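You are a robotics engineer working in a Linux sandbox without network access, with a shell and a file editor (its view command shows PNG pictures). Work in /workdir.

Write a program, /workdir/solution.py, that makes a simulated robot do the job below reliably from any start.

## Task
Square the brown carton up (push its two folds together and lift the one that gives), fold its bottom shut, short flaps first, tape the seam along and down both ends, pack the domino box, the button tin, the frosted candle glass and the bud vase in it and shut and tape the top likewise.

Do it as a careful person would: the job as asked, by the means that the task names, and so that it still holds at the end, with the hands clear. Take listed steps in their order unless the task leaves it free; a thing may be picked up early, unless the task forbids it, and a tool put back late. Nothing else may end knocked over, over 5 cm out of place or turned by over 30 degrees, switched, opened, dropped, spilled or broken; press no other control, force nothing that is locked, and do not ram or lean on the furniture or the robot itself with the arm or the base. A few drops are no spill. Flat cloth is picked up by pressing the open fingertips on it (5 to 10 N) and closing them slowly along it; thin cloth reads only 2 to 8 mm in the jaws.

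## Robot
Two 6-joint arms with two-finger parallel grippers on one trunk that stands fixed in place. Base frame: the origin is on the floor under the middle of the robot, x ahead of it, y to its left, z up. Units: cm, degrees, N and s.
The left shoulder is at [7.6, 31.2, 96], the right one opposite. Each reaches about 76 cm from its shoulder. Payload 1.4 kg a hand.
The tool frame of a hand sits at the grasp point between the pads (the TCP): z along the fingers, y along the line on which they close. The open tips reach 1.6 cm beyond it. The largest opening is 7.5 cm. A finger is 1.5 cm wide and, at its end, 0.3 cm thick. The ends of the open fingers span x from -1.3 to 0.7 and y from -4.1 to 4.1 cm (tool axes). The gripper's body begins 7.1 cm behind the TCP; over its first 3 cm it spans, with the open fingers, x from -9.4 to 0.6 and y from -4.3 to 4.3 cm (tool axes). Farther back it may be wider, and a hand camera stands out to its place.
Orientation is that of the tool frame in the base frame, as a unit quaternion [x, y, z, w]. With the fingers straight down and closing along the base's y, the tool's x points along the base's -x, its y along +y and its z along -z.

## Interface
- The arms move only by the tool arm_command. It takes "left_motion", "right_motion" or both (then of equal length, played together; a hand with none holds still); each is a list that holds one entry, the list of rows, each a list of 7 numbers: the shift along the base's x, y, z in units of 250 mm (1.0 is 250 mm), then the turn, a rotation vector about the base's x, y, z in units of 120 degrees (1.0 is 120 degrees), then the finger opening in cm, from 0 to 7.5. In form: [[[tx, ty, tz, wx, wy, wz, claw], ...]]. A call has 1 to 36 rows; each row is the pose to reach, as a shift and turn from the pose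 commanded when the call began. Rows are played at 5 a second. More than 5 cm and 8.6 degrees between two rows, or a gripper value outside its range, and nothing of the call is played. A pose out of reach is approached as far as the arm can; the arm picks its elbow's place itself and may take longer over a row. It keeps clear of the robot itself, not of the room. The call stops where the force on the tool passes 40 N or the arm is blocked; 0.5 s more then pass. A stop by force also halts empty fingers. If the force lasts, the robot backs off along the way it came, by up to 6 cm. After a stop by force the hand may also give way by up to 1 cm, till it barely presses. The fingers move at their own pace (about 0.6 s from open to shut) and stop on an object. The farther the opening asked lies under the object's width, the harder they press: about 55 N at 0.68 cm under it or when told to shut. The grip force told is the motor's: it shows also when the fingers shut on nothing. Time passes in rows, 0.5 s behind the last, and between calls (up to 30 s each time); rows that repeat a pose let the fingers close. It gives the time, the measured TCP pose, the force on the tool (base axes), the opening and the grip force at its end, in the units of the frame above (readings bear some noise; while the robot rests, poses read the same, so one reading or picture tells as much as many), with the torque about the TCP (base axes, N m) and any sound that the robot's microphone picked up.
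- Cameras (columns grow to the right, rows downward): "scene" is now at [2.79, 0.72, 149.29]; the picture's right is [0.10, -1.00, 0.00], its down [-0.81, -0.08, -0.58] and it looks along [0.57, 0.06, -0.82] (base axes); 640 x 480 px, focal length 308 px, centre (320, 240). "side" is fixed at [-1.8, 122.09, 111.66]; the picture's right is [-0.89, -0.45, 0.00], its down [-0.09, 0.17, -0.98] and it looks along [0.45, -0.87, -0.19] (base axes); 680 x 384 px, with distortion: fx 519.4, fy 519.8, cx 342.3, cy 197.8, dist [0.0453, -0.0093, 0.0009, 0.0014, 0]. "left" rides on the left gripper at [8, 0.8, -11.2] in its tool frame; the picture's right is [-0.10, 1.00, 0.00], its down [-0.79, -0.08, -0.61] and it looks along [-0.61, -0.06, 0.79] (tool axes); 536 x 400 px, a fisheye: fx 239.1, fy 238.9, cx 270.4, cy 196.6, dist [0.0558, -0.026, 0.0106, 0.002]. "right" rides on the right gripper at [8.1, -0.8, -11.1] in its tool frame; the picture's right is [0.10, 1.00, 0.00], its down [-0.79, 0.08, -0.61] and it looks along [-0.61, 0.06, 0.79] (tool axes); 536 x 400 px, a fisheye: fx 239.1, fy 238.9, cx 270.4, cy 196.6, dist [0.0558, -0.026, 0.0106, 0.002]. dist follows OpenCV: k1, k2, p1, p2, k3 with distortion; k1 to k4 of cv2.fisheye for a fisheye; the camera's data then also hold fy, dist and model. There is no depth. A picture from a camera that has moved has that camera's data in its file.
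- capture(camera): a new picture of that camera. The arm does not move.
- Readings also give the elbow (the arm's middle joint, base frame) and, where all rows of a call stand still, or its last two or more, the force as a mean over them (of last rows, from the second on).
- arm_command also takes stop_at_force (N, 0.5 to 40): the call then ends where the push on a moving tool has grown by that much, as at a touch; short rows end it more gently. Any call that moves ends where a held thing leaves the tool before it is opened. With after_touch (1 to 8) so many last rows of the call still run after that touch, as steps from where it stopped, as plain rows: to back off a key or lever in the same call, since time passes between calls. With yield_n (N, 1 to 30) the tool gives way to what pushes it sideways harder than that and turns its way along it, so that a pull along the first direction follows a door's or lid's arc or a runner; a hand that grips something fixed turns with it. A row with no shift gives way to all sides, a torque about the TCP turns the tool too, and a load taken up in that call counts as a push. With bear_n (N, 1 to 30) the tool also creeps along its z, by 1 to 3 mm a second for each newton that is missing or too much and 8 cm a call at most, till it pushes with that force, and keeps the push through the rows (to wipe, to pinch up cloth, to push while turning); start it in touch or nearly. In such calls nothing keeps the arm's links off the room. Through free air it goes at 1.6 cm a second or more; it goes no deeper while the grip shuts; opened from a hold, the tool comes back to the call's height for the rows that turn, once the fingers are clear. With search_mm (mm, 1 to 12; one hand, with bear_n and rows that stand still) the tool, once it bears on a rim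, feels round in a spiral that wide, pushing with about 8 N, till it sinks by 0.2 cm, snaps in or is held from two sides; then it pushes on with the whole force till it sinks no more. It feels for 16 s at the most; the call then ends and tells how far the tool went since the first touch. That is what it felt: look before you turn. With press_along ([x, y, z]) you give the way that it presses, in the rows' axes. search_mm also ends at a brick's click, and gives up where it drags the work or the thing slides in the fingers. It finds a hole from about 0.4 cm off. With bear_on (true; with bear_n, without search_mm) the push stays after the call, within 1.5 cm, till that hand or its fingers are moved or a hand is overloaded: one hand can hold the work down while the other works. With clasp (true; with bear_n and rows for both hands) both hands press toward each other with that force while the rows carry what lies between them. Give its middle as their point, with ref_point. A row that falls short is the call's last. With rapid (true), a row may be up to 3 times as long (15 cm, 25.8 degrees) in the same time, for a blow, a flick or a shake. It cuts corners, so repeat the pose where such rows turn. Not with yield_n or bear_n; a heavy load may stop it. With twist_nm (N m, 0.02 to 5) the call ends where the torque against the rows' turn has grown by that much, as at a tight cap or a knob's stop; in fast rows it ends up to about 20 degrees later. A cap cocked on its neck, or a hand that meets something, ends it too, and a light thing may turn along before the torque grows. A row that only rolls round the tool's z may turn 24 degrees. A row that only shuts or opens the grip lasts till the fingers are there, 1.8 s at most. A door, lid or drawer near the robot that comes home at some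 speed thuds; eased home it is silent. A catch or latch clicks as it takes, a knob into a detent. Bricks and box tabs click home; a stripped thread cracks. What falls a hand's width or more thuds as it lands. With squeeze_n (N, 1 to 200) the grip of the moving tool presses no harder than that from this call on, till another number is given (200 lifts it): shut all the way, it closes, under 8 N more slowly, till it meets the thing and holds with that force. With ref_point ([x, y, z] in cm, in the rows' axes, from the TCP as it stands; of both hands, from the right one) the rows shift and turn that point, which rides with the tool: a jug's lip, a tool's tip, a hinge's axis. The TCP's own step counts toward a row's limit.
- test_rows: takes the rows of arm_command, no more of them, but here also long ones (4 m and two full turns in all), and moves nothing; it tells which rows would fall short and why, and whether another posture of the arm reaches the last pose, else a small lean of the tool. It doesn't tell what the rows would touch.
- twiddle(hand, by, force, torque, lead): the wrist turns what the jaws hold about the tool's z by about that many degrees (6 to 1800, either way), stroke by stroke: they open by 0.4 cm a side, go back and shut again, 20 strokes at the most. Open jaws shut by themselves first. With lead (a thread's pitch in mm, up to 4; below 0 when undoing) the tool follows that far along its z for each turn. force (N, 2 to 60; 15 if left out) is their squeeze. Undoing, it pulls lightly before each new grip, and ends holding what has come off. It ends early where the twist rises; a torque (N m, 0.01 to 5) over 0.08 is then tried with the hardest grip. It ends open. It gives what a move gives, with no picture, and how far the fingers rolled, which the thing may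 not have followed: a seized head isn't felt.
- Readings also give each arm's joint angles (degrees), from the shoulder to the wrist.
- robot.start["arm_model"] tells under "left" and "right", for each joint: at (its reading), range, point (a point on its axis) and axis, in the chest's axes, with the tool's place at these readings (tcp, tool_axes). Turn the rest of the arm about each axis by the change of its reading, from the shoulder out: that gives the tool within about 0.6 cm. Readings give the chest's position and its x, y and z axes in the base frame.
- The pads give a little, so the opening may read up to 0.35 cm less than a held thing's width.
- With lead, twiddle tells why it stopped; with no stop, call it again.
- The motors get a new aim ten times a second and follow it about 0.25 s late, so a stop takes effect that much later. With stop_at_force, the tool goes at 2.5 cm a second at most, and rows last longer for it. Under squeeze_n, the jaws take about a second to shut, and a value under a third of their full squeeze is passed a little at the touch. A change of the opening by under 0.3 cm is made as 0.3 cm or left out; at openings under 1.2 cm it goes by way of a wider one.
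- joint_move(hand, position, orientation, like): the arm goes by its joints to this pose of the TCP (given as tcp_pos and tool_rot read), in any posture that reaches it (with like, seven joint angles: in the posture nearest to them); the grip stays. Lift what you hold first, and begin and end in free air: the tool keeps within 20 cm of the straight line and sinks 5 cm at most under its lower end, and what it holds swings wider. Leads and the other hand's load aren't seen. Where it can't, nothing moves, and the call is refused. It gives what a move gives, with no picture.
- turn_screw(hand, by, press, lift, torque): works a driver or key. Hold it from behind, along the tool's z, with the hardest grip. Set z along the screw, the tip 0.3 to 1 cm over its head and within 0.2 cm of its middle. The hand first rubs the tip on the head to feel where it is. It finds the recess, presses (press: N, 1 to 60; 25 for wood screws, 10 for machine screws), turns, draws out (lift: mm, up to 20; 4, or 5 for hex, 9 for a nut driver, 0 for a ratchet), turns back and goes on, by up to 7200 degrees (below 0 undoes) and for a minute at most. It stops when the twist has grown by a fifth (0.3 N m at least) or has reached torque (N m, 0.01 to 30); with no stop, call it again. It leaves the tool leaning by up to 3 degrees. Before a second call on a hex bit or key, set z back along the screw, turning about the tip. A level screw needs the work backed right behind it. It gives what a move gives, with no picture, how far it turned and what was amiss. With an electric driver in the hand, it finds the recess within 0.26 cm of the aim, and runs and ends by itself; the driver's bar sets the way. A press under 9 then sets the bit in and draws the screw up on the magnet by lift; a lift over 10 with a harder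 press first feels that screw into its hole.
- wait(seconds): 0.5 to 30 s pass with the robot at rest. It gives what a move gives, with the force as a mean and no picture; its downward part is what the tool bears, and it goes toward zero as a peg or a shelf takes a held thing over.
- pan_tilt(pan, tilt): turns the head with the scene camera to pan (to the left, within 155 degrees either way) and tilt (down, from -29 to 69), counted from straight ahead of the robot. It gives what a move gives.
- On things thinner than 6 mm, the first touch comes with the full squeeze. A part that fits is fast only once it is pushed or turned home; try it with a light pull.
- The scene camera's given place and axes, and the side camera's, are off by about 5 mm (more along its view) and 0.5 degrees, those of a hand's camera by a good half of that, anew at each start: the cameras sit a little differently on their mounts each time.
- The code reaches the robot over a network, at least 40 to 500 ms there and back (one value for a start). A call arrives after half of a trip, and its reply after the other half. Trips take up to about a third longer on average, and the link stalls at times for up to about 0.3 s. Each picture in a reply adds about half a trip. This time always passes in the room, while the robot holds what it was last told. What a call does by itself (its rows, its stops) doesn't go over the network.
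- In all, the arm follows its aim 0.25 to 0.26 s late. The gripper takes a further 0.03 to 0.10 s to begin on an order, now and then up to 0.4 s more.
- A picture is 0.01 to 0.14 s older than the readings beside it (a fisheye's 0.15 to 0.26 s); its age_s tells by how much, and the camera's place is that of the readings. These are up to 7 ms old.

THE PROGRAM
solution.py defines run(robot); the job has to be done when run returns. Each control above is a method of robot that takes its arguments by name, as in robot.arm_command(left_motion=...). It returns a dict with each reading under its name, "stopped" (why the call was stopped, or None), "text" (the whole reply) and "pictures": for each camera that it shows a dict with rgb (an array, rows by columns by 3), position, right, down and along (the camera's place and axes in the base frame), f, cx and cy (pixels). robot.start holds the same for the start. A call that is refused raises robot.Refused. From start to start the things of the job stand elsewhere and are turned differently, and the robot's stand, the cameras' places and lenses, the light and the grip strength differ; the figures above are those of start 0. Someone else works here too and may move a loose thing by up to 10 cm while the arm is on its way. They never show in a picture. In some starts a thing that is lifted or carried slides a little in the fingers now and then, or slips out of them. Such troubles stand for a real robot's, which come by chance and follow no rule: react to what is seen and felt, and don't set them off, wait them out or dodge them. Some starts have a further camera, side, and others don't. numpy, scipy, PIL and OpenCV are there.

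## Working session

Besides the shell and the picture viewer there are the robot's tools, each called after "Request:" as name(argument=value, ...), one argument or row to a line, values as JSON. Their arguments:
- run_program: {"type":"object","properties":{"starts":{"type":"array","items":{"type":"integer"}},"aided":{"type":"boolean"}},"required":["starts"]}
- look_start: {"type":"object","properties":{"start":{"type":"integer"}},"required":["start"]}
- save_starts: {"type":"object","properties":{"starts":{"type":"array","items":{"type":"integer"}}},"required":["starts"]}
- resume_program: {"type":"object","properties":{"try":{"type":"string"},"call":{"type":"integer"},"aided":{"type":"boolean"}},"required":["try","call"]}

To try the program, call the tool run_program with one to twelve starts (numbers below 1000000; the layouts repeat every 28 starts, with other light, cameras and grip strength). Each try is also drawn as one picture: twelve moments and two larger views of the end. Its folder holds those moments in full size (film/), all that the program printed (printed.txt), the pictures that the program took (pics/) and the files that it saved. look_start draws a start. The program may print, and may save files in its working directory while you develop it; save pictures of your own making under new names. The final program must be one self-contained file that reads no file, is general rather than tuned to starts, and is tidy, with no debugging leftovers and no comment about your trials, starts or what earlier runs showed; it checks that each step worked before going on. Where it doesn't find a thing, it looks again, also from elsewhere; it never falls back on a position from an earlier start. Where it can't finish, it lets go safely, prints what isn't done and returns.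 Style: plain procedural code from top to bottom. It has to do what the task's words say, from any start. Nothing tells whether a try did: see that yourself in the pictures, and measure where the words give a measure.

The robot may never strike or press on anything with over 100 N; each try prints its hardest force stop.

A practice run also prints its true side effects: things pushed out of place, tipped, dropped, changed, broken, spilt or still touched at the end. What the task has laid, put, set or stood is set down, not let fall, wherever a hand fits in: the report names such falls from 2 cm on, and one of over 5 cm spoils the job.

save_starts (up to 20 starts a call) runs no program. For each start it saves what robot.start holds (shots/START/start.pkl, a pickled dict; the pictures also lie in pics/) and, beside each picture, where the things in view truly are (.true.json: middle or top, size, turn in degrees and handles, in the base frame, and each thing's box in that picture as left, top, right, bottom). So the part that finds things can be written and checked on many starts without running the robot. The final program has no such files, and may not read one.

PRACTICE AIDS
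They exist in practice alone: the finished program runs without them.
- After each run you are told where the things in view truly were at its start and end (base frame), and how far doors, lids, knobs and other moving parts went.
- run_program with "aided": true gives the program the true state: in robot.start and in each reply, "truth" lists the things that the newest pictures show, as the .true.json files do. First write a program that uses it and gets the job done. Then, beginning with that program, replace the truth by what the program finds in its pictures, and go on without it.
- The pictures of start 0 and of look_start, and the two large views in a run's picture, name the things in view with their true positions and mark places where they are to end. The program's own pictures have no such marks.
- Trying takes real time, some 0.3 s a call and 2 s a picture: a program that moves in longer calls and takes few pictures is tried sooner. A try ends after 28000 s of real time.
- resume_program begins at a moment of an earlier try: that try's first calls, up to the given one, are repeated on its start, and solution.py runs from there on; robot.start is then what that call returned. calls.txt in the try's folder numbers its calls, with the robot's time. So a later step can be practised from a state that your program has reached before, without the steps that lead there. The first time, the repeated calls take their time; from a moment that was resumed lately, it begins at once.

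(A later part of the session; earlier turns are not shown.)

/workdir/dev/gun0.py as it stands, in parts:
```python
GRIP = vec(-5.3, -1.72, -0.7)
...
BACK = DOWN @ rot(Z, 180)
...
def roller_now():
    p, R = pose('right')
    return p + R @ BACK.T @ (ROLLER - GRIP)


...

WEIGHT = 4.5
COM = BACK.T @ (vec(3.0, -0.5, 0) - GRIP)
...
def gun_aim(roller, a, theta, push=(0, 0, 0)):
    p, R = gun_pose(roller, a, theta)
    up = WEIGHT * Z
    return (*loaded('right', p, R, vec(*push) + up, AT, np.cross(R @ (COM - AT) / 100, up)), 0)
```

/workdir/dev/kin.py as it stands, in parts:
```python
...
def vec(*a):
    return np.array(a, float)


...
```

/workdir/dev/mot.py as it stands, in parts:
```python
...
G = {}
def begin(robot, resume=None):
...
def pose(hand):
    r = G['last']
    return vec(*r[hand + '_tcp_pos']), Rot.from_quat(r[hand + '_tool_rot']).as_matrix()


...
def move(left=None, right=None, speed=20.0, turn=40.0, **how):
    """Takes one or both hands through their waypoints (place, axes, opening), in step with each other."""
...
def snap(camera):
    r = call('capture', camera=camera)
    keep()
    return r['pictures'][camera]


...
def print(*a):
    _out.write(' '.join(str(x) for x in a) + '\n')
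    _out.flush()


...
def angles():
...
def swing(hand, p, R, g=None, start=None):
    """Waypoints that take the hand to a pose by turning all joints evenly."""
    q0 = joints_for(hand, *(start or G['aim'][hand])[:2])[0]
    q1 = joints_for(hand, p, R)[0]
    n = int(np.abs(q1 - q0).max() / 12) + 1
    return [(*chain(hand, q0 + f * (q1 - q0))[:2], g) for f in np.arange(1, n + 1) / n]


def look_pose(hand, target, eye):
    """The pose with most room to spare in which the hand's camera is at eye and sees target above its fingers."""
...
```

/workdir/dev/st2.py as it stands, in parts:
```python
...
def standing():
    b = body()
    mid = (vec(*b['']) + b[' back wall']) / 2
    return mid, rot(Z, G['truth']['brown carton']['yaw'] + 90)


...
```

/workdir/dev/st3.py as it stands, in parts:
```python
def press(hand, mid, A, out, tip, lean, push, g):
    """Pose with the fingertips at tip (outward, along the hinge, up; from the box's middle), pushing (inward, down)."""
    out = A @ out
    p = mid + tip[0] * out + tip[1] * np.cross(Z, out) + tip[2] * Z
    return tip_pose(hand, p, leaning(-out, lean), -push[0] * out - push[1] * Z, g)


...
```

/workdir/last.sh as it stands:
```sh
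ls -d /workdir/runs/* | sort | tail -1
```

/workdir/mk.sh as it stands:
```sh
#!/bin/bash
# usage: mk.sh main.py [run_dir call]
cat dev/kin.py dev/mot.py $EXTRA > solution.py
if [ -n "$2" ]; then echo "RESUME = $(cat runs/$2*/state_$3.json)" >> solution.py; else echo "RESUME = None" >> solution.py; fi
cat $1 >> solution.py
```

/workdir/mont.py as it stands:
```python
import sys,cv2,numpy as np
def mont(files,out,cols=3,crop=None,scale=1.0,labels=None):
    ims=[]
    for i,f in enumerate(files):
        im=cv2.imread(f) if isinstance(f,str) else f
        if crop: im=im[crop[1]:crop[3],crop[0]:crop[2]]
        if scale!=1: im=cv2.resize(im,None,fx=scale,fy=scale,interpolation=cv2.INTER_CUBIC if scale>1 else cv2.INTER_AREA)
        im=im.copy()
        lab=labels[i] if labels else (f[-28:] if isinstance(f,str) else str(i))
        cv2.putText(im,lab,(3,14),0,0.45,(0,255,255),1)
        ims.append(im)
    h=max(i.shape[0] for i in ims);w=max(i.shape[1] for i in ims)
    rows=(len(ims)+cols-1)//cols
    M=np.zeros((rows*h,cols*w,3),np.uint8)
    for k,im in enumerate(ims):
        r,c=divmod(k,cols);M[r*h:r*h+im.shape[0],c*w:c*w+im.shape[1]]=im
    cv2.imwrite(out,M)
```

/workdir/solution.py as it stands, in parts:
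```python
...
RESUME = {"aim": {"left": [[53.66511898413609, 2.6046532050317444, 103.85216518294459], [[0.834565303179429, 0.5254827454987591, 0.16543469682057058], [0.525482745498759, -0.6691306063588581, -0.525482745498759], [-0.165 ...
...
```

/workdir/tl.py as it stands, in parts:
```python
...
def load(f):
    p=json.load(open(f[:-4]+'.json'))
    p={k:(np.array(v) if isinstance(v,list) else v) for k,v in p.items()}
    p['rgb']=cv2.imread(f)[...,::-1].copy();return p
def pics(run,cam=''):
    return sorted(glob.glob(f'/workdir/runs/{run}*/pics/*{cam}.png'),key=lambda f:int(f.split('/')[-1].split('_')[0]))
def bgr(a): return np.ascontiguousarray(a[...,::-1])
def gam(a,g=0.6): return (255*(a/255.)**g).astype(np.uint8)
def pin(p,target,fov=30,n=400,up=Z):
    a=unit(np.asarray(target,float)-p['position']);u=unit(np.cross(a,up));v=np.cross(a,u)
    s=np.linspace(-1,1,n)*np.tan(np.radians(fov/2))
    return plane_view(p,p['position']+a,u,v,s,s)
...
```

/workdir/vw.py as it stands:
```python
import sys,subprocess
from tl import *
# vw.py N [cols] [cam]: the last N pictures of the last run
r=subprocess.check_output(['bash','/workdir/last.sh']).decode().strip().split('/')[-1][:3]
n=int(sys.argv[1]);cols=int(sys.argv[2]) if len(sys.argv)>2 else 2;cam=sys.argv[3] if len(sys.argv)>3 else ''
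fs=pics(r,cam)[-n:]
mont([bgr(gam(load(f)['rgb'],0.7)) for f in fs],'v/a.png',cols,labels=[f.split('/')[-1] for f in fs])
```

View /workdir/v/a.png

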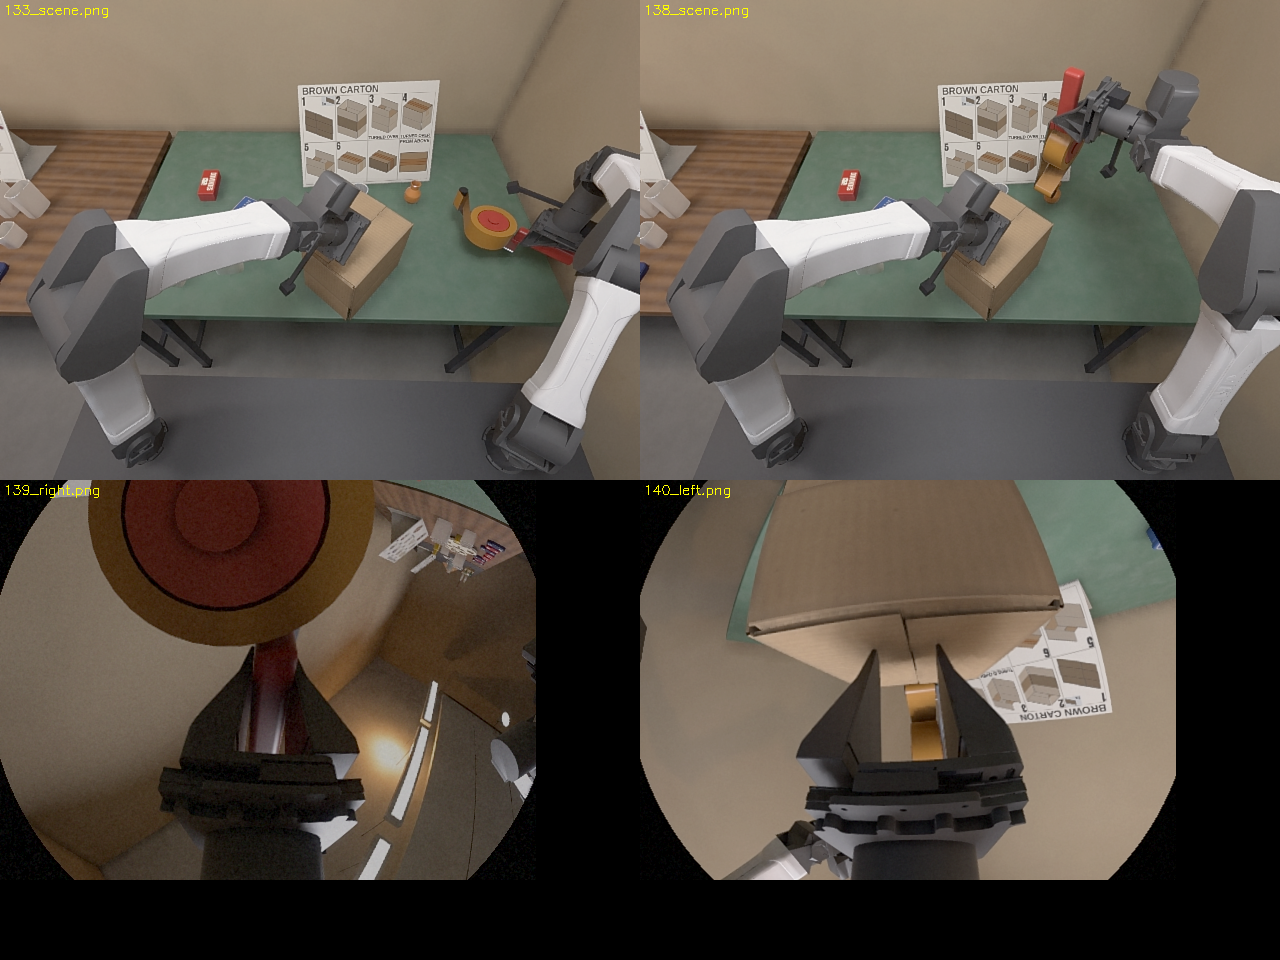

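```bash
cd /workdir
cat > dev/main.py <<'EOF'
def run(robot):
    begin(robot, RESUME)
    snap('scene')
    mid, A = standing()
    a = A[:, 1]
    S = lambda along, up: mid + along * a + up * Z
    def go(*steps, speed=5, **how):
        move(right=[gun_aim(S(l, u), a, th, H * a - V * Z) for l, u, th, H, V in steps], speed=speed, turn=20, **how)
        print('   roller', (A.T @ (roller_now() - mid)).round(1)); angles()
    go((-15, 1.5, 80, 0, 0))
    go((-12.6, 1.5, 80, 6, 0))
    snap('scene')
    go((-12.6, 5.4, 80, 6, 0))
    snap('scene')
    go((-12.2, 6.3, 78, 4, 4), (-11.3, 6.7, 75, 2, 6))
    go((-7, 6.7, 70, 2, 8))
    snap('scene'); snap('left')
    print(sorted(G['truth']))
EOF
EXTRA="dev/st1.py dev/st2.py dev/st3.py dev/gun0.py" ./mk.sh dev/main.py 058 109
```

```text
(no output)
```

Request:
resume_program(
  try="058_start30",
  call=109,
  aided=true,
)

```text
start 30: the program ran to its end; ended at 192 s after 10 calls; force stops 0; side effects: sold carton back bottom is still touched; sold carton front bottom is still touched; tape gun is still touched; picture: runs/059_start30/film.png
truly, at the start (base frame, cm): brown carton middle [45.9, 0.6, 74.2], turned -94.0 degrees; domino box middle [76.9, 38.0, 75.7], turned -177.0 degrees; brown carton inside top [41.4, 0.9, 81.8], turned -94.0 degrees; button tin middle [66.2, 24.9, 75.7], turned 152.0 degrees; frosted candle glass middle [71.4, -9.8, 77.2], turned 155.0 degrees; bud vase middle [73.3, -26.9, 77.6], turned -66.0 degrees; brown carton back bottom flap middle [35.9, -13.7, 75.1], turned to 0.0 degrees (shut 90.0, open 0.0); brown carton front bottom flap middle [37.0, 1.2, 74.2], turned to 0.0 degrees (shut 90.0, open 0.0); brown carton left bottom flap middle [37.6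, 4.7, 74.8], turned to 0.0 degrees (shut 90.0, open 0.0); short shaker middle [42.5, 40.0, 76.7], turned -101.0 degrees; brown carton back wall middle [44.7, -14.4, 75.1], turned to 178.0 degrees (shut 90.0, open 0.0); brown carton left wall middle [46.1, 4.1, 74.8], turned to 2.0 degrees (shut 90.0, open 0.0); tall shaker middle [46.5, 26.0, 78.7], turned -81.0 degrees; brown carton back top flap middle [53.6, -15.0, 75.1], turned to 0.0 degrees (shut 90.0, open 0.0); brown carton front top flap middle [54.7, -0.1, 74.2], turned to 0.0 degrees (shut 90.0, open 0.0); brown carton left top flap middle [54.6, 3.4, 74.8], turned to 0.0 degrees (shut 90.0, open 0.0)
truly, at the end (base frame, cm): brown carton middle [40.6, -12.9, 86.6], turned -40.0 degrees; domino box middle [76.9, 38.0, 75.7], turned -177.0 degrees; brown carton inside top [45.6, -7.1, 91.1], turned -40.0 degrees; button tin middle [66.2, 24.9, 75.7], turned 152.0 degrees; frosted candle glass middle [71.4, -9.8, 77.2], turned 155.0 degrees; bud vase middle [73.3, -26.9, 77.6], turned -66.0 degrees; brown carton left bottom flap middle [40.1, -2.6, 91.3], turned to 90.0 degrees (shut 90.0, open 0.0); red tape gun middle [53.6, -15.5, 103.8], turned -59.0 degrees; brown carton front bottom flap middle [43.1, -10.0, 91.7], turned to 90.3 degrees (shut 90.0, open 0.0); brown carton left wall middle [37.3, -0.1, 86.6], turned to 87.5 degrees (shut 90.0, open 0.0); brown carton back bottom flap middle [48.5, -4.6, 91.7], turned to 90.3 degrees (shut 90.0, open 0.0); brown carton back wall middle [51.0, -1.6, 86.6], turned to 92.5 degrees (shut 90.0, open 0.0); brown carton right bottom flap middle [51.5, -11.9, 91.3], turned to 90.1 degrees (shut 90.0, open 0.0); brown carton left top flap middle [37.3, -0.1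, 78.1], turned to 0.0 degrees (shut 90.0, open 0.0); brown carton front top flap middle [40.6, -12.9, 77.8], turned to 1.0 degrees (shut 90.0, open 0.0); brown carton back top flap middle [51.0, -1.7, 77.8], turned to 0.9 degrees (shut 90.0, open 0.0)
truly, parts that move: brown carton back bottom flap turns from 90 (shut) to 0 (open) degrees: 0 at the start, 0 to 90.3 on the way, 90.3 at the end; brown carton front bottom flap turns from 90 (shut) to 0 (open) degrees: 0 at the start, 0 to 90.3 on the way, 90.3 at the end; brown carton left bottom flap turns from 90 (shut) to 0 (open) degrees: 0 at the start, 0 to 90 on the way, 90 at the end; brown carton back wall turns from 90 (shut) to 0 (open) degrees: 178 at the start, 92.5 to 178 on the way, 92.5 at the end; brown carton left wall turns from 90 (shut) to 0 (open) degrees: 2 at the start, 2 to 87.5 on the way, 87.5 at the end; brown carton back top flap turns from 90 (shut) to 0 (open) degrees: 0 at the start, 0 to 2.1 on the way, 0.9 at the end; brown carton front top flap turns from 90 (shut) to 0 (open) degrees: 0 at the start, -0.2 to 1 on the way, 1 at the end; brown carton left top flap turns from 90 (shut) to 0 (open) degrees: 0 at the start, 0 to 0 on the way, 0 at the end
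```

```bash
cd /workdir; ./lg 90 400; ./py vw.py 4
```

```text
#111 t=183.9 | R p[58.2 -16.5 106.5] e[0.2 -0.1 -5.6] r[0 12 1] F[7 1 -5] g2.18/30 
 roller [-0.4 -14.6 0.3]
 wall 87.5 bot FBLR 90 90 90 90 top 0 2 0 - C [40.7, -12.9, 86.6] -40.0 90 I [45.6, -7.0, 91.1] -40.0
#112 t=186.0 | R p[56.1 -14.8 106.9] e[2.6 -2.9 -2.1] r[-4 -1 -7] F[9 -3 -4] g2.21/31 ['heard: rip']
 roller [-0.4 -11.6 0.6]
 wall 87.5 bot FBLR 90 90 90 90 top 0 2 0 - C [40.7, -12.9, 86.6] -40.0 90 I [45.6, -7.0, 91.1] -40.0
#114 t=187.7 | R p[56 -14.7 109.8] e[2.7 -2.8 -3.3] r[-4 -1 -7] F[4 -4 -7] g2.21/31 ['heard: rip']
 roller [-0.5 -11.5 3.6]
 wall 87.5 bot FBLR 90 90 90 90 top 0 2 0 - C [40.7, -12.9, 86.6] -40.0 90 I [45.6, -7.0, 91.1] -40.0
#116 t=189.2 | R p[54.8 -14 109] e[2.1 -2.1 -1.7] r[-3 -1 -4] F[9 -2 -3] g2.21/31 ['heard: rip']
 roller [-1.9 -11.5 2.8]
 wall 87.5 bot FBLR 90 90 90 90 top 0 2 0 - C [40.7, -12.9, 86.6] -40.0 90 I [45.6, -7.0, 91.1] -40.0
#117 t=191.7 | R p[51.4 -11.8 108.2] e[3.7 -3.6 -0.1] r[-6 -7 -8] F[13 -4 -3] g2.31/32 
 roller [-3.2 -10.4 2.4]
 wall 87.5 bot FBLR 90 90 90 90 top 1 1 0 - C [40.6, -12.9, 86.6] -40.0 90 I [45.6, -7.1, 91.1] -40.0
['brown carton', 'brown carton back bottom flap', 'brown carton back top flap', 'brown carton back wall', 'brown carton front bottom flap', 'brown carton front top flap', 'brown carton inside', 'brown carton left bottom flap', 'brown carton left top flap', 'brown carton left wall', 'brown carton right bottom flap', 'bud vase', 'button tin', 'domino box', 'frosted candle glass', 'red tape gun']
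```

View /workdir/v/a.png

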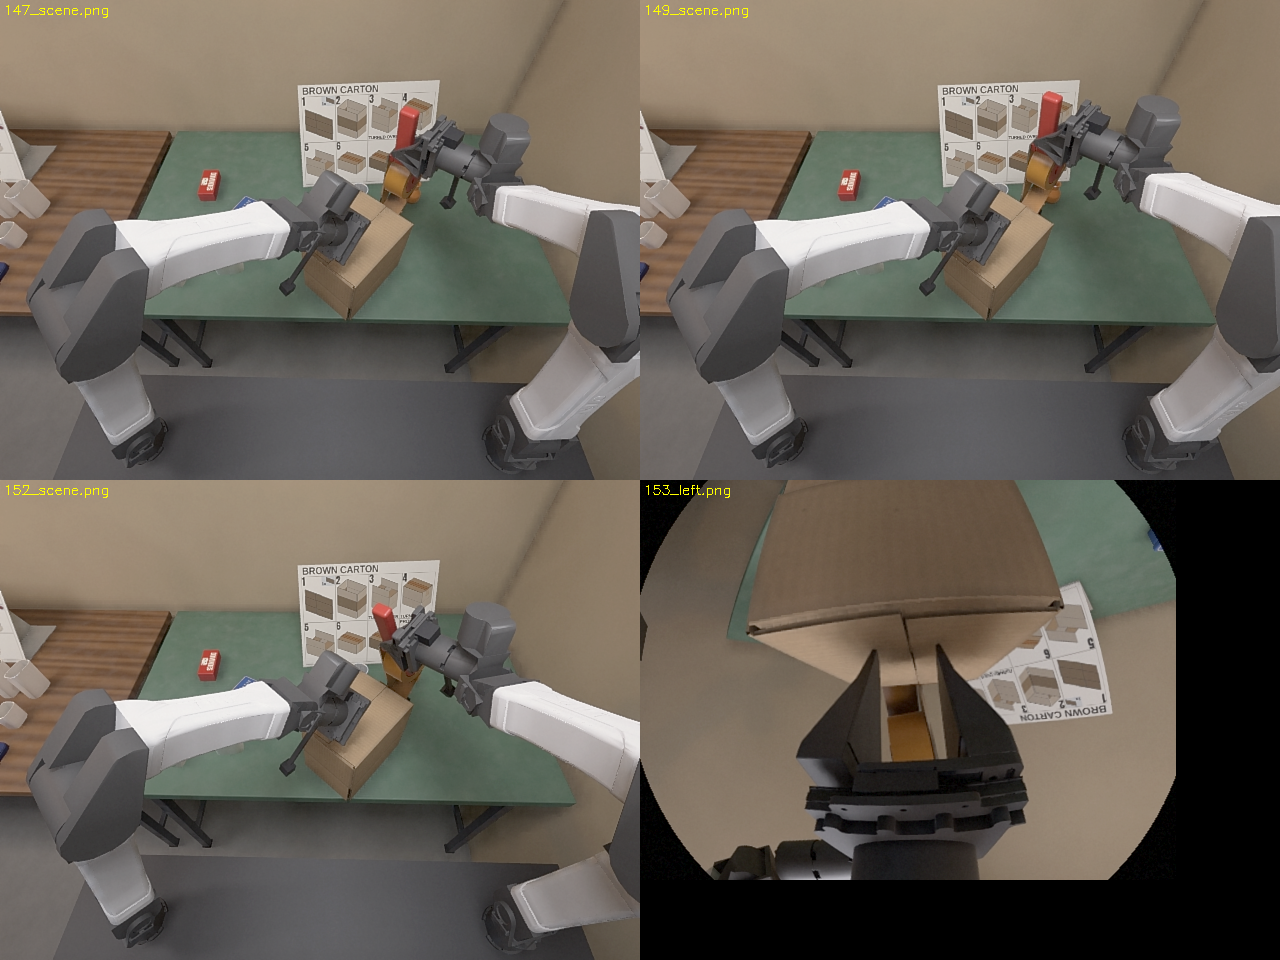

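```bash
cd /workdir
sed -i 's/^WEIGHT = 4.5/WEIGHT = 5.5/' dev/gun0.py
cat > dev/main.py <<'EOF'
def run(robot):
    begin(robot, RESUME)
    snap('scene')
    mid, A = standing()
    a = A[:, 1]
    S = lambda along, up: mid + along * a + up * Z
    bias = np.zeros(3)
    def go(*steps, speed=5, **how):
        move(right=[gun_aim(S(l, u) + bias, a, th, H * a - V * Z) for l, u, th, H, V in steps], speed=speed, turn=20, **how)
        l, u, th, H, V = steps[-1]
        err = S(l, u) - roller_now()
        bias[:] += 0.7 * A[:, 0] * (err @ A[:, 0])
        t = G['truth']['red tape gun']
        print('   roller', (A.T @ (roller_now() - mid)).round(1), 'centre', (A.T @ (vec(*t['centre']) - mid)).round(1), (A.T @ (pose('right')[0] - pose('right')[1] @ BACK.T @ GRIP - mid)).round(1)); angles()
    go((-15, 1.5, 80, 0, 0))
    go((-13.6, 1.5, 80, 0, 0))
    go((-12.6, 1.5, 80, 4, 0))
    go((-12.6, 5.4, 80, 4, -2))
    go((-12.4, 7, 80, 2, -2))
    snap('left')
    go((-11, 7.2, 78, 2, 0))
    snap('left')
    go((-9, 6.7, 75, 2, 5))
    snap('left')
    go((-5, 6.7, 75, 2, 5))
    snap('scene'); snap('left')
EOF
EXTRA="dev/st1.py dev/st2.py dev/st3.py dev/gun0.py" ./mk.sh dev/main.py 058 109
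```

```text
(no output)
```

Request:
resume_program(
  try="058_start30",
  call=109,
  aided=true,
)

```text
start 30: the program ran to its end; ended at 195 s after 14 calls; force stops 0; side effects: sold carton back bottom is still touched; sold carton front bottom is still touched; tape gun is still touched; picture: runs/060_start30/film.png
truly, at the start (base frame, cm): brown carton middle [45.9, 0.6, 74.2], turned -94.0 degrees; domino box middle [76.9, 38.0, 75.7], turned -177.0 degrees; brown carton inside top [41.4, 0.9, 81.8], turned -94.0 degrees; button tin middle [66.2, 24.9, 75.7], turned 152.0 degrees; frosted candle glass middle [71.4, -9.8, 77.2], turned 155.0 degrees; bud vase middle [73.3, -26.9, 77.6], turned -66.0 degrees; brown carton back bottom flap middle [35.9, -13.7, 75.1], turned to 0.0 degrees (shut 90.0, open 0.0); brown carton front bottom flap middle [37.0, 1.2, 74.2], turned to 0.0 degrees (shut 90.0, open 0.0); brown carton left bottom flap middle [37.6, 4.7, 74.8], turned to 0.0 degrees (shut 90.0, open 0.0); short shaker middle [42.5, 40.0, 76.7], turned -101.0 degrees; brown carton back wall middle [44.7, -14.4, 75.1], turned to 178.0 degrees (shut 90.0, open 0.0); brown carton left wall middle [46.1, 4.1, 74.8], turned to 2.0 degrees (shut 90.0, open 0.0); tall shaker middle [46.5, 26.0, 78.7], turned -81.0 degrees; brown carton back top flap middle [53.6, -15.0, 75.1], turned to 0.0 degrees (shut 90.0, open 0.0); brown carton front top flap middle [54.7, -0.1, 74.2], turned to 0.0 degrees (shut 90.0, open 0.0); brown carton left top flap middle [54.6, 3.4, 74.8], turned to 0.0 degrees (shut 90.0, open 0.0)
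truly, at the end (base frame, cm): brown carton middle [40.7, -12.9, 86.6], turned -40.0 degrees; domino box middle [76.9, 38.0, 75.7], turned -177.0 degrees; brown carton inside top [45.6, -7.0, 91.1], turned -40.0 degrees; button tin middle [66.2, 24.9, 75.7], turned 152.0 degrees; frosted candle glass middle [71.4, -9.8, 77.2], turned 155.0 degrees; bud vase middle [73.3, -26.9, 77.6], turned -66.0 degrees; brown carton left bottom flap middle [40.1, -2.6, 91.3], turned to 90.0 degrees (shut 90.0, open 0.0); red tape gun middle [50.4, -10.6, 108.0], turned -39.0 degrees; brown carton front bottom flap middle [43.1, -10.0, 91.7], turned to 90.3 degrees (shut 90.0, open 0.0); brown carton left wall middle [37.3, 0.0, 86.6], turned to 87.5 degrees (shut 90.0, open 0.0); brown carton back bottom flap middle [48.6, -4.5, 91.7], turned to 90.3 degrees (shut 90.0, open 0.0); brown carton back wall middle [51.1, -1.6, 86.6], turned to 92.5 degrees (shut 90.0, open 0.0); brown carton right bottom flap middle [51.6, -11.9, 91.3], turned to 90.1 degrees (shut 90.0, open 0.0); brown carton left top flap middle [37.3, 0.0, 78.2], turned to 0.0 degrees (shut 90.0, open 0.0); brown carton front top flap middle [40.7, -12.9, 77.8], turned to 0.4 degrees (shut 90.0, open 0.0); brown carton back top flap middle [51.0, -1.6, 77.8], turned to 1.5 degrees (shut 90.0, open 0.0)
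truly, parts that move: brown carton back bottom flap turns from 90 (shut) to 0 (open) degrees: 0 at the start, 0 to 90.3 on the way, 90.3 at the end; brown carton front bottom flap turns from 90 (shut) to 0 (open) degrees: 0 at the start, 0 to 90.3 on the way, 90.3 at the end; brown carton left bottom flap turns from 90 (shut) to 0 (open) degrees: 0 at the start, 0 to 90 on the way, 90 at the end; brown carton back wall turns from 90 (shut) to 0 (open) degrees: 178 at the start, 92.5 to 178 on the way, 92.5 at the end; brown carton left wall turns from 90 (shut) to 0 (open) degrees: 2 at the start, 2 to 87.5 on the way, 87.5 at the end; brown carton back top flap turns from 90 (shut) to 0 (open) degrees: 0 at the start, 0 to 1.5 on the way, 1.5 at the end; brown carton front top flap turns from 90 (shut) to 0 (open) degrees: 0 at the start, 0 to 0.4 on the way, 0.4 at the end; brown carton left top flap turns from 90 (shut) to 0 (open) degrees: 0 at the start, 0 to 0 on the way, 0 at the end
```

```bash
cd /workdir; ./lg 90 160 | grep -v wall; cat > zv.py <<'EOF'
import sys,subprocess
from tl import *
# zv.py N cam x y z fov [cols]: the last N pictures of a camera, zoomed on a point
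r=subprocess.check_output(['bash','/workdir/last.sh']).decode().strip().split('/')[-1][:3]
n=int(sys.argv[1]);cam=sys.argv[2];t=[float(v) for v in sys.argv[3:6]];fov=float(sys.argv[6]);cols=int(sys.argv[7]) if len(sys.argv)>7 else 4
fs=pics(r,cam)[-n:]
mont([bgr(gam(pin(load(f),t,fov,300),0.7)) for f in fs],'v/a.png',cols,labels=[f.split('/')[-1] for f in fs])
EOF
./py zv.py 4 left 52 -12 94 35
```

```text
#111 t=183.8 | R p[58.3 -16.5 107.5] e[0.3 -0.2 -5.7] r[1 12 0] F[6 -1 -4] g2.18/31 
 roller [0.1 -15.3 1.2] centre [0.4 -18.2 15.6] [0.2 -18.1 15.9]
#112 t=184.8 | R p[57.1 -15.5 107.9] e[0.2 0 -5.2] r[0 11 1] F[7 -0 -3] g2.18/31 
 roller [0.3 -13.9 1.6] centre [0.4 -16.6 16.1] [0.3 -16.5 16.4]
#113 t=186.4 | R p[56 -14.7 107.8] e[1.7 -1.6 -3.1] r[-2 3 -4] F[9 -2 -4] g2.18/31 
 roller [0.1 -12 1.5] centre [0.2 -15.5 16] [0.2 -15 16.2]
#114 t=188.2 | R p[55.4 -14.4 112.2] e[1.4 -1.3 -4.5] r[-2 5 -3] F[1 -2 -7] g2.18/31 
 roller [0.4 -11.7 5.9] centre [0.3 -14.9 20.3] [0.1 -14.5 20.6]
#115 t=189.3 | R p[55.1 -14.4 113.6] e[0.7 -0.1 -5.8] r[-0 10 -1] F[0 -0 -7] g2.18/31 
 roller [0.2 -11.3 7.3] centre [0.2 -14.3 21.6] [-0.1 -14.1 22]
#117 t=190.6 | R p[53.3 -12.9 113.9] e[0.5 0.1 -4] r[0 8 1] F[6 -0 -3] g2.18/30 
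 roller [0 -9.2 7.6] centre [0.2 -12.1 22] [-0.1 -11.9 22.3]
#119 t=192.7 | R p[51 -11.4 112.9] e[0.5 -0.3 0.2] r[0 0 -0] F[4 -0 3] g2.18/31 ['heard: rip']
 roller [-0.7 -7.3 6.6] centre [-0.3 -9.7 21.4] [-0.5 -9.4 21.5]
#121 t=194.3 | R p[48.2 -8.4 113] e[0.5 -0.2 0.2] r[0 -0 -0] F[4 0 2] g2.18/30 ['heard: rip']
 roller [-0 -3.4 6.7] centre [0.3 -5.6 21.4] [0.1 -5.4 21.6]
```

View /workdir/v/a.png

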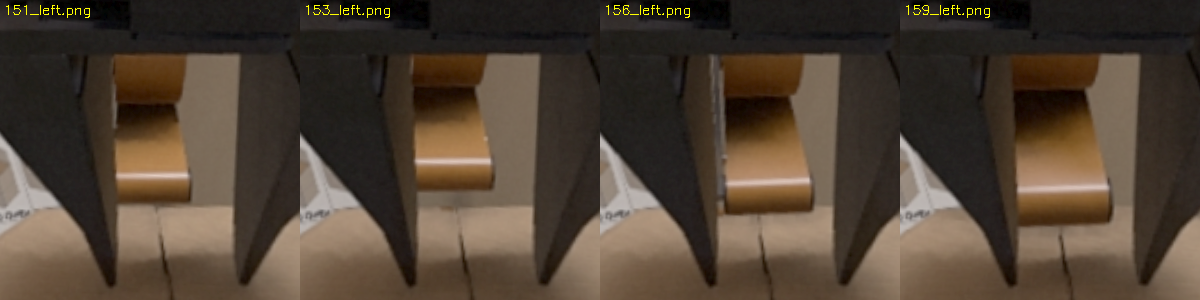

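```bash
cd /workdir; cat >> dev/gun0.py <<'EOF'


def taper(mid, A):
    a = A[:, 1]
    S = lambda along, up: mid + along * a + up * Z
    bias = vec(*G.setdefault('mem', {}).get('bias', (0, 0, 0)))
    def go(*steps, speed=5, **how):
        move(right=[gun_aim(S(l, u) + bias, a, th, H * a - V * Z) for l, u, th, H, V in steps], speed=speed, turn=20, **how)
        l, u, th, H, V = steps[-1]
        err = S(l, u) - roller_now()
        bias[:] += 0.7 * A[:, 0] * (err @ A[:, 0])
        G['mem']['bias'] = bias.tolist()
        B = A.T @ pose('right')[1] @ BACK.T
        print('   roller', (A.T @ (roller_now() - mid)).round(1), 'theta', round(np.degrees(np.arctan2(-B[2, 0], -B[1, 0]))), 'lean', round(np.degrees(np.arcsin(B[2, 2]))), 'yaw', round(np.degrees(np.arcsin(B[1, 2])))); angles()
    return go
EOF
cat > dev/main.py <<'EOF'
def run(robot):
    begin(robot, RESUME)
    snap('scene')
    mid, A = standing()
    go = taper(mid, A)
    go((-15, 0.5, 86, 0, 0))
    go((-12.6, 0.5, 86, 7, 0))
    go((-12.6, 5.0, 86, 7, -2))
    go((-12.4, 6.6, 84, 3, -2))
    go((-11.5, 6.9, 80, 2, 1))
    snap('left')
    go((-10, 6.7, 75, 2, 6))
    go((-3, 6.7, 75, 2, 6))
    snap('left')
    hold = lambda l, z, F, g: press('left', mid, A, Y, (l, 0, z), 45, (0, F), g)
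    side = lambda z, F: press('left', mid, A, X, (6, -2, z), 50, (0, F), 6)
    move(left=[hold(5, 6, 0, 3.5), hold(8, 12, 0, 3.5)], speed=8); angles()
    snap('left'); snap('scene')
    move(left=swing('left', *side(10, 0)))
    move(left=[side(6, 0), side(6, 15)], speed=6); angles()
    go((9, 6.7, 55, 2, 6))
    snap('left'); snap('scene')
EOF
EXTRA="dev/st1.py dev/st2.py dev/st3.py dev/gun0.py" ./mk.sh dev/main.py 058 109
```

```text
(no output)
```

Request:
resume_program(
  try="058_start30",
  call=109,
  aided=true,
)

```text
start 30: the program ran to its end; ended at 211 s after 18 calls; force stops 0; side effects: sold carton back bottom is still touched; tape gun is still touched; picture: runs/061_start30/film.png
truly, at the start (base frame, cm): brown carton middle [45.9, 0.6, 74.2], turned -94.0 degrees; domino box middle [76.9, 38.0, 75.7], turned -177.0 degrees; brown carton inside top [41.4, 0.9, 81.8], turned -94.0 degrees; button tin middle [66.2, 24.9, 75.7], turned 152.0 degrees; frosted candle glass middle [71.4, -9.8, 77.2], turned 155.0 degrees; bud vase middle [73.3, -26.9, 77.6], turned -66.0 degrees; brown carton back bottom flap middle [35.9, -13.7, 75.1], turned to 0.0 degrees (shut 90.0, open 0.0); brown carton front bottom flap middle [37.0, 1.2, 74.2], turned to 0.0 degrees (shut 90.0, open 0.0); brown carton left bottom flap middle [37.6, 4.7, 74.8], turned to 0.0 degrees (shut 90.0, open 0.0); short shaker middle [42.5, 40.0, 76.7], turned -101.0 degrees; brown carton back wall middle [44.7, -14.4, 75.1], turned to 178.0 degrees (shut 90.0, open 0.0); brown carton left wall middle [46.1, 4.1, 74.8], turned to 2.0 degrees (shut 90.0, open 0.0); tall shaker middle [46.5, 26.0, 78.7], turned -81.0 degrees; brown carton back top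 flap middle [53.6, -15.0, 75.1], turned to 0.0 degrees (shut 90.0, open 0.0); brown carton front top flap middle [54.7, -0.1, 74.2], turned to 0.0 degrees (shut 90.0, open 0.0); brown carton left top flap middle [54.6, 3.4, 74.8], turned to 0.0 degrees (shut 90.0, open 0.0)
truly, at the end (base frame, cm): brown carton middle [36.3, -11.8, 86.6], turned -41.0 degrees; domino box middle [76.9, 38.0, 75.7], turned -177.0 degrees; brown carton inside top [41.3, -5.9, 91.1], turned -41.0 degrees; button tin middle [66.2, 24.9, 75.7], turned 152.0 degrees; frosted candle glass middle [71.4, -9.8, 77.2], turned 155.0 degrees; bud vase middle [73.3, -26.9, 77.6], turned -66.0 degrees; brown carton back bottom flap middle [44.3, -3.4, 91.6], turned to 90.3 degrees (shut 90.0, open 0.0); red tape gun middle [42.2, -9.3, 108.8], turned -61.0 degrees; brown carton back wall middle [46.8, -0.6, 86.6], turned to 92.5 degrees (shut 90.0, open 0.0); brown carton right bottom flap middle [47.2, -10.9, 91.3], turned to 90.0 degrees (shut 90.0, open 0.0); brown carton front bottom flap middle [38.8, -8.9, 91.7], turned to 90.3 degrees (shut 90.0, open 0.0); brown carton left bottom flap middle [35.8, -1.5, 91.3], turned to 90.0 degrees (shut 90.0, open 0.0); brown carton right wall middle [50.0, -13.5, 86.6], turned to 87.5 degrees (shut 90.0, open 0.0); brown carton left wall middle [33.1, 1.2, 86.6], turned to 87.5 degrees (shut 90.0, open 0.0); brown carton back top flap middle [47.1, -0.2, 77.7], turned to -8.6 degrees (shut 90.0, open 0.0); brown carton left top flap middle [33.0, 1.1, 78.1], turned to 0.0 degrees (shut 90.0, open 0.0)
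truly, parts that move: brown carton back bottom flap turns from 90 (shut) to 0 (open) degrees: 0 at the start, 0 to 90.3 on the way, 90.3 at the end; brown carton front bottom flap turns from 90 (shut) to 0 (open) degrees: 0 at the start, 0 to 90.3 on the way, 90.3 at the end; brown carton left bottom flap turns from 90 (shut) to 0 (open) degrees: 0 at the start, 0 to 90.1 on the way, 90 at the end; brown carton back wall turns from 90 (shut) to 0 (open) degrees: 178 at the start, 92.5 to 178 on the way, 92.5 at the end; brown carton left wall turns from 90 (shut) to 0 (open) degrees: 2 at the start, 2 to 87.5 on the way, 87.5 at the end; brown carton back top flap turns from 90 (shut) to 0 (open) degrees: 0 at the start, -8.6 to 1.5 on the way, -8.6 at the end; brown carton front top flap turns from 90 (shut) to 0 (open) degrees: 0 at the start, 0 to 0.4 on the way, 0.4 at the end; brown carton left top flap turns from 90 (shut) to 0 (open) degrees: 0 at the start, 0 to 0 on the way, 0 at the end
```

```bash
cd /workdir; ./lg 90 160 ; ./py vw.py 4
```

```text
#111 t=183.8 | R p[59.9 -18 106.7] e[0.3 -0.4 -5.1] r[0 10 -0] F[5 0 -5] g2.18/31 
 roller [-0 -15.8 0.5] theta 85 lean 0 yaw 0
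 wall 87.5 bot FBLR 90 90 90 90 top 0 2 0 - C [40.7, -12.9, 86.6] -40.0 90 I [45.6, -7.0, 91.1] -40.0
#112 t=186.0 | R p[57.5 -15.9 106.4] e[2.9 -3.2 -1.7] r[-4 -4 -7] F[9 -5 -3] g2.21/31 ['heard: rip']
 roller [-0.1 -11.5 0.4] theta 89 lean 0 yaw -1
 wall 87.5 bot FBLR 90 90 90 90 top 0 2 0 - C [40.7, -12.9, 86.6] -40.0 90 I [45.6, -7.0, 91.1] -40.0
#113 t=188.0 | R p[57.4 -15.6 110.8] e[2.9 -2.9 -3.7] r[-4 -1 -7] F[4 -3 -8] g2.21/32 ['heard: rip']
 roller [0.3 -11.4 4.7] theta 88 lean 0 yaw -1
 wall 87.5 bot FBLR 90 90 90 90 top 0 2 0 - C [40.7, -12.9, 86.6] -40.0 90 I [45.6, -7.0, 91.1] -40.0
#114 t=189.6 | R p[55.9 -14.3 113] e[0.6 -0.1 -5.3] r[0 9 0] F[1 -0 -7] g2.18/31 ['heard: rip']
 roller [0.5 -9.6 6.8] theta 88 lean -1 yaw -4
 wall 87.5 bot FBLR 90 90 90 90 top 0 2 0 - C [40.7, -12.9, 86.6] -40.0 90 I [45.6, -7.0, 91.1] -40.0
#115 t=190.8 | R p[54.3 -13.5 113] e[0.4 0.1 -3.6] r[1 8 1] F[6 -1 -2] g2.18/31 
 roller [-0.1 -9.3 6.8] theta 84 lean 0 yaw -3
 wall 87.5 bot FBLR 90 90 90 90 top 0 2 0 - C [40.7, -12.9, 86.6] -40.0 90 I [45.6, -7.0, 91.1] -40.0
#117 t=192.7 | R p[51.9 -11.8 112.9] e[0.5 -0.4 1.2] r[1 -2 -0] F[4 -1 3] g2.18/31 ['heard: rip']
 roller [-0.4 -8.2 6.6] theta 78 lean 0 yaw -2
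 wall 87.5 bot FBLR 90 90 90 90 top 0 2 0 - C [40.7, -12.9, 86.6] -40.0 90 I [45.6, -7.0, 91.1] -40.0
#118 t=194.7 | R p[46.7 -6.9 113] e[0.5 -0.1 1.2] r[1 -2 0] F[4 1 1] g2.18/30 ['heard: rip']
 roller [0.1 -1.3 6.7] theta 78 lean 0 yaw -3
 wall 87.5 bot FBLR 90 90 90 90 top 0 1 0 - C [40.7, -12.9, 86.6] -40.0 90 I [45.6, -7.0, 91.1] -40.0
#120 t=198.3 | L p[39.2 -1.5 98.5] e[0.3 -0 -1.2] r[-0 1 0] F[0 0 -2] g3.54/0 
 wall 87.5 bot FBLR 90 90 90 90 top 0 - 0 - C [40.7, -12.9, 86.6] -40.0 90 I [45.6, -7.0, 91.1] -40.0
#123 t=203.1 | L p[51.2 -2.4 99.2] e[-0.1 0.6 1.4] r[0 -1 2] F[-8 6 -2] g6.02/0 ['heard: rip']
#124 t=206.1 | L p[50.9 -2.3 94.3] e[2.7 -2.9 8.5] r[-12 -11 -2] F[-4 2 15] g5.95/0 
 wall 87.5 bot FBLR 90 90 90 90 top - 1 0 - C [40.6, -12.9, 86.6] -40.0 90 I [45.6, -7.1, 91.1] -40.0
#125 t=211.0 | R p[39.5 -3.8 111.8] e[7.5 -8.9 1] r[-7 -7 -25] F[24 -14 1] g2.28/32 ['heard: snap']
 roller [-6 -2 8.3] theta 51 lean 0 yaw 23
 wall 87.5 bot FBLR 90 90 90 90 top - -9 0 - C [36.3, -11.8, 86.6] -41.0 90 I [41.3, -5.9, 91.1] -41.0
```

View /workdir/v/a.png

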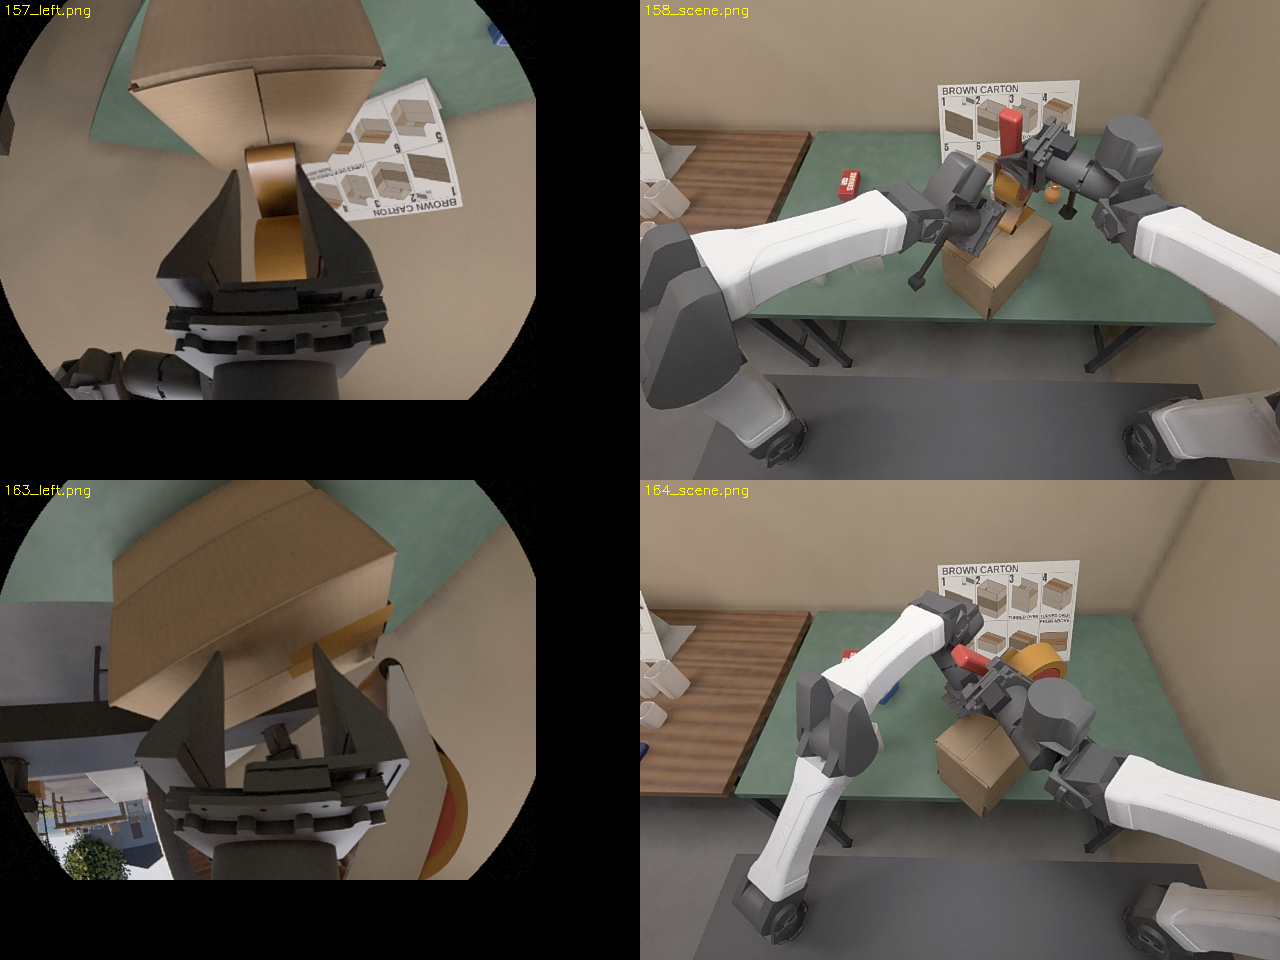

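```bash
cd /workdir; ./py - <<'EOF'
from tl import *
a=load(pics('061','left')[-1]); b=load(pics('061','scene')[-2])
mont([bgr(gam(pin(a,[46,-10,92],60,500),0.7)),bgr(gam(pin(b,[50,-11,92],22,500),0.7))],'v/a.png',2)
EOF
```

```text
(no output)
```

View /workdir/v/a.png

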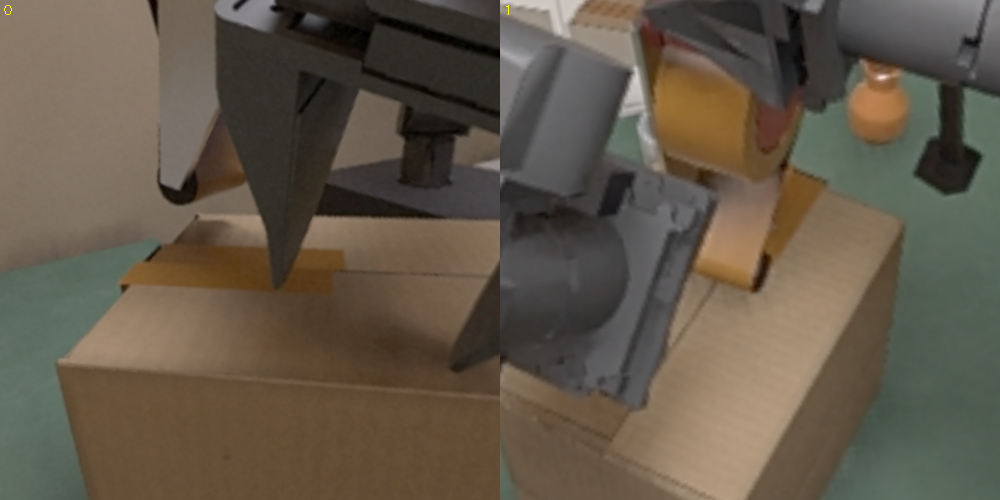

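```bash
cd /workdir
cat > dev/main.py <<'EOF'
def run(robot):
    begin(robot, RESUME)
    snap('scene')
    mid, A = standing()
    go = taper(mid, A)
    move(left=[(G['aim']['left'][0] + vec(-2, 12, 2), None, 0)] + swing('left', *look_pose('left', mid + 11 * A[:, 1], vec(48, 22, 100)), 7.5, start=(G['aim']['left'][0] + vec(-2, 12, 2), G['aim']['left'][1])))
    go((4, 6.7, 60, 2, 6))
    go((9, 6.7, 42, 2, 6))
    snap('left')
    go((10.5, 6.7, 38, 1, 5))
    go((11.8, 6.3, 38, 0, 3))
    snap('left')
    go((12.4, 4.5, 38, 0, 2))
    snap('left')
    go((12.2, 1, 38, 0, 2))
    snap('left')
    go((12.2, 0, 55, 0, 1))
    snap('left')
    go((17, 0, 55, 0, 0))
    snap('left')
EOF
EXTRA="dev/st1.py dev/st2.py dev/st3.py dev/gun0.py" ./mk.sh dev/main.py 061 122
```

```text
(no output)
```

Request:
resume_program(
  try="061_start30",
  call=122,
  aided=true,
)

```text
start 30: the program ran to its end; ended at 218 s after 16 calls; force stops 0; side effects: tape gun is still touched; picture: runs/062_start30/film.png
truly, at the start (base frame, cm): brown carton middle [45.9, 0.6, 74.2], turned -94.0 degrees; domino box middle [76.9, 38.0, 75.7], turned -177.0 degrees; brown carton inside top [41.4, 0.9, 81.8], turned -94.0 degrees; button tin middle [66.2, 24.9, 75.7], turned 152.0 degrees; frosted candle glass middle [71.4, -9.8, 77.2], turned 155.0 degrees; bud vase middle [73.3, -26.9, 77.6], turned -66.0 degrees; brown carton back bottom flap middle [35.9, -13.7, 75.1], turned to 0.0 degrees (shut 90.0, open 0.0); brown carton front bottom flap middle [37.0, 1.2, 74.2], turned to 0.0 degrees (shut 90.0, open 0.0); brown carton left bottom flap middle [37.6, 4.7, 74.8], turned to 0.0 degrees (shut 90.0, open 0.0); short shaker middle [42.5, 40.0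, 76.7], turned -101.0 degrees; brown carton back wall middle [44.7, -14.4, 75.1], turned to 178.0 degrees (shut 90.0, open 0.0); brown carton left wall middle [46.1, 4.1, 74.8], turned to 2.0 degrees (shut 90.0, open 0.0); tall shaker middle [46.5, 26.0, 78.7], turned -81.0 degrees; brown carton back top flap middle [53.6, -15.0, 75.1], turned to 0.0 degrees (shut 90.0, open 0.0); brown carton front top flap middle [54.7, -0.1, 74.2], turned to 0.0 degrees (shut 90.0, open 0.0); brown carton left top flap middle [54.6, 3.4, 74.8], turned to 0.0 degrees (shut 90.0, open 0.0)
truly, at the end (base frame, cm): brown carton middle [41.8, -14.1, 86.6], turned -39.0 degrees; domino box middle [76.9, 38.0, 75.7], turned -177.0 degrees; brown carton inside top [46.6, -8.1, 91.1], turned -39.0 degrees; button tin middle [66.2, 24.9, 75.7], turned 152.0 degrees; frosted candle glass middle [71.4, -9.8, 77.2], turned 155.0 degrees; bud vase middle [73.3, -26.9, 77.6], turned -66.0 degrees; red tape gun middle [30.1, 5.7, 101.1], turned -38.0 degrees; brown carton left bottom flap middle [41.1, -3.8, 91.3], turned to 90.0 degrees (shut 90.0, open 0.0); brown carton left wall middle [38.2, -1.3, 86.6], turned to 87.5 degrees (shut 90.0, open 0.0); brown carton back bottom flap middle [49.6, -5.5, 91.7], turned to 90.3 degrees (shut 90.0, open 0.0); brown carton back wall middle [52.0, -2.5, 86.6], turned to 92.5 degrees (shut 90.0, open 0.0); brown carton left top flap middle [38.2, -1.3, 78.2], turned to 0.0 degrees (shut 90.0, open 0.0); brown carton front bottom flap middle [44.2, -11.1, 91.7], turned to 90.3 degrees (shut 90.0, open 0.0); tall shaker middle [46.5, 26.0, 78.7], turned -81.0 degrees; brown carton back top flap middle [51.9, -2.6, 77.8], turned to 1.4 degrees (shut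 90.0, open 0.0); brown carton right bottom flap middle [52.7, -12.8, 91.3], turned to 90.0 degrees (shut 90.0, open 0.0)
truly, parts that move: brown carton back bottom flap turns from 90 (shut) to 0 (open) degrees: 0 at the start, 0 to 90.3 on the way, 90.3 at the end; brown carton front bottom flap turns from 90 (shut) to 0 (open) degrees: 0 at the start, 0 to 90.3 on the way, 90.3 at the end; brown carton left bottom flap turns from 90 (shut) to 0 (open) degrees: 0 at the start, 0 to 90.1 on the way, 90 at the end; brown carton back wall turns from 90 (shut) to 0 (open) degrees: 178 at the start, 92.5 to 178 on the way, 92.5 at the end; brown carton left wall turns from 90 (shut) to 0 (open) degrees: 2 at the start, 2 to 87.5 on the way, 87.5 at the end; brown carton back top flap turns from 90 (shut) to 0 (open) degrees: 0 at the start, 0 to 1.5 on the way, 1.4 at the end; brown carton front top flap turns from 90 (shut) to 0 (open) degrees: 0 at the start, 0 to 0.4 on the way, 0.4 at the end; brown carton left top flap turns from 90 (shut) to 0 (open) degrees: 0 at the start, 0 to 0 on the way, 0 at the end
```

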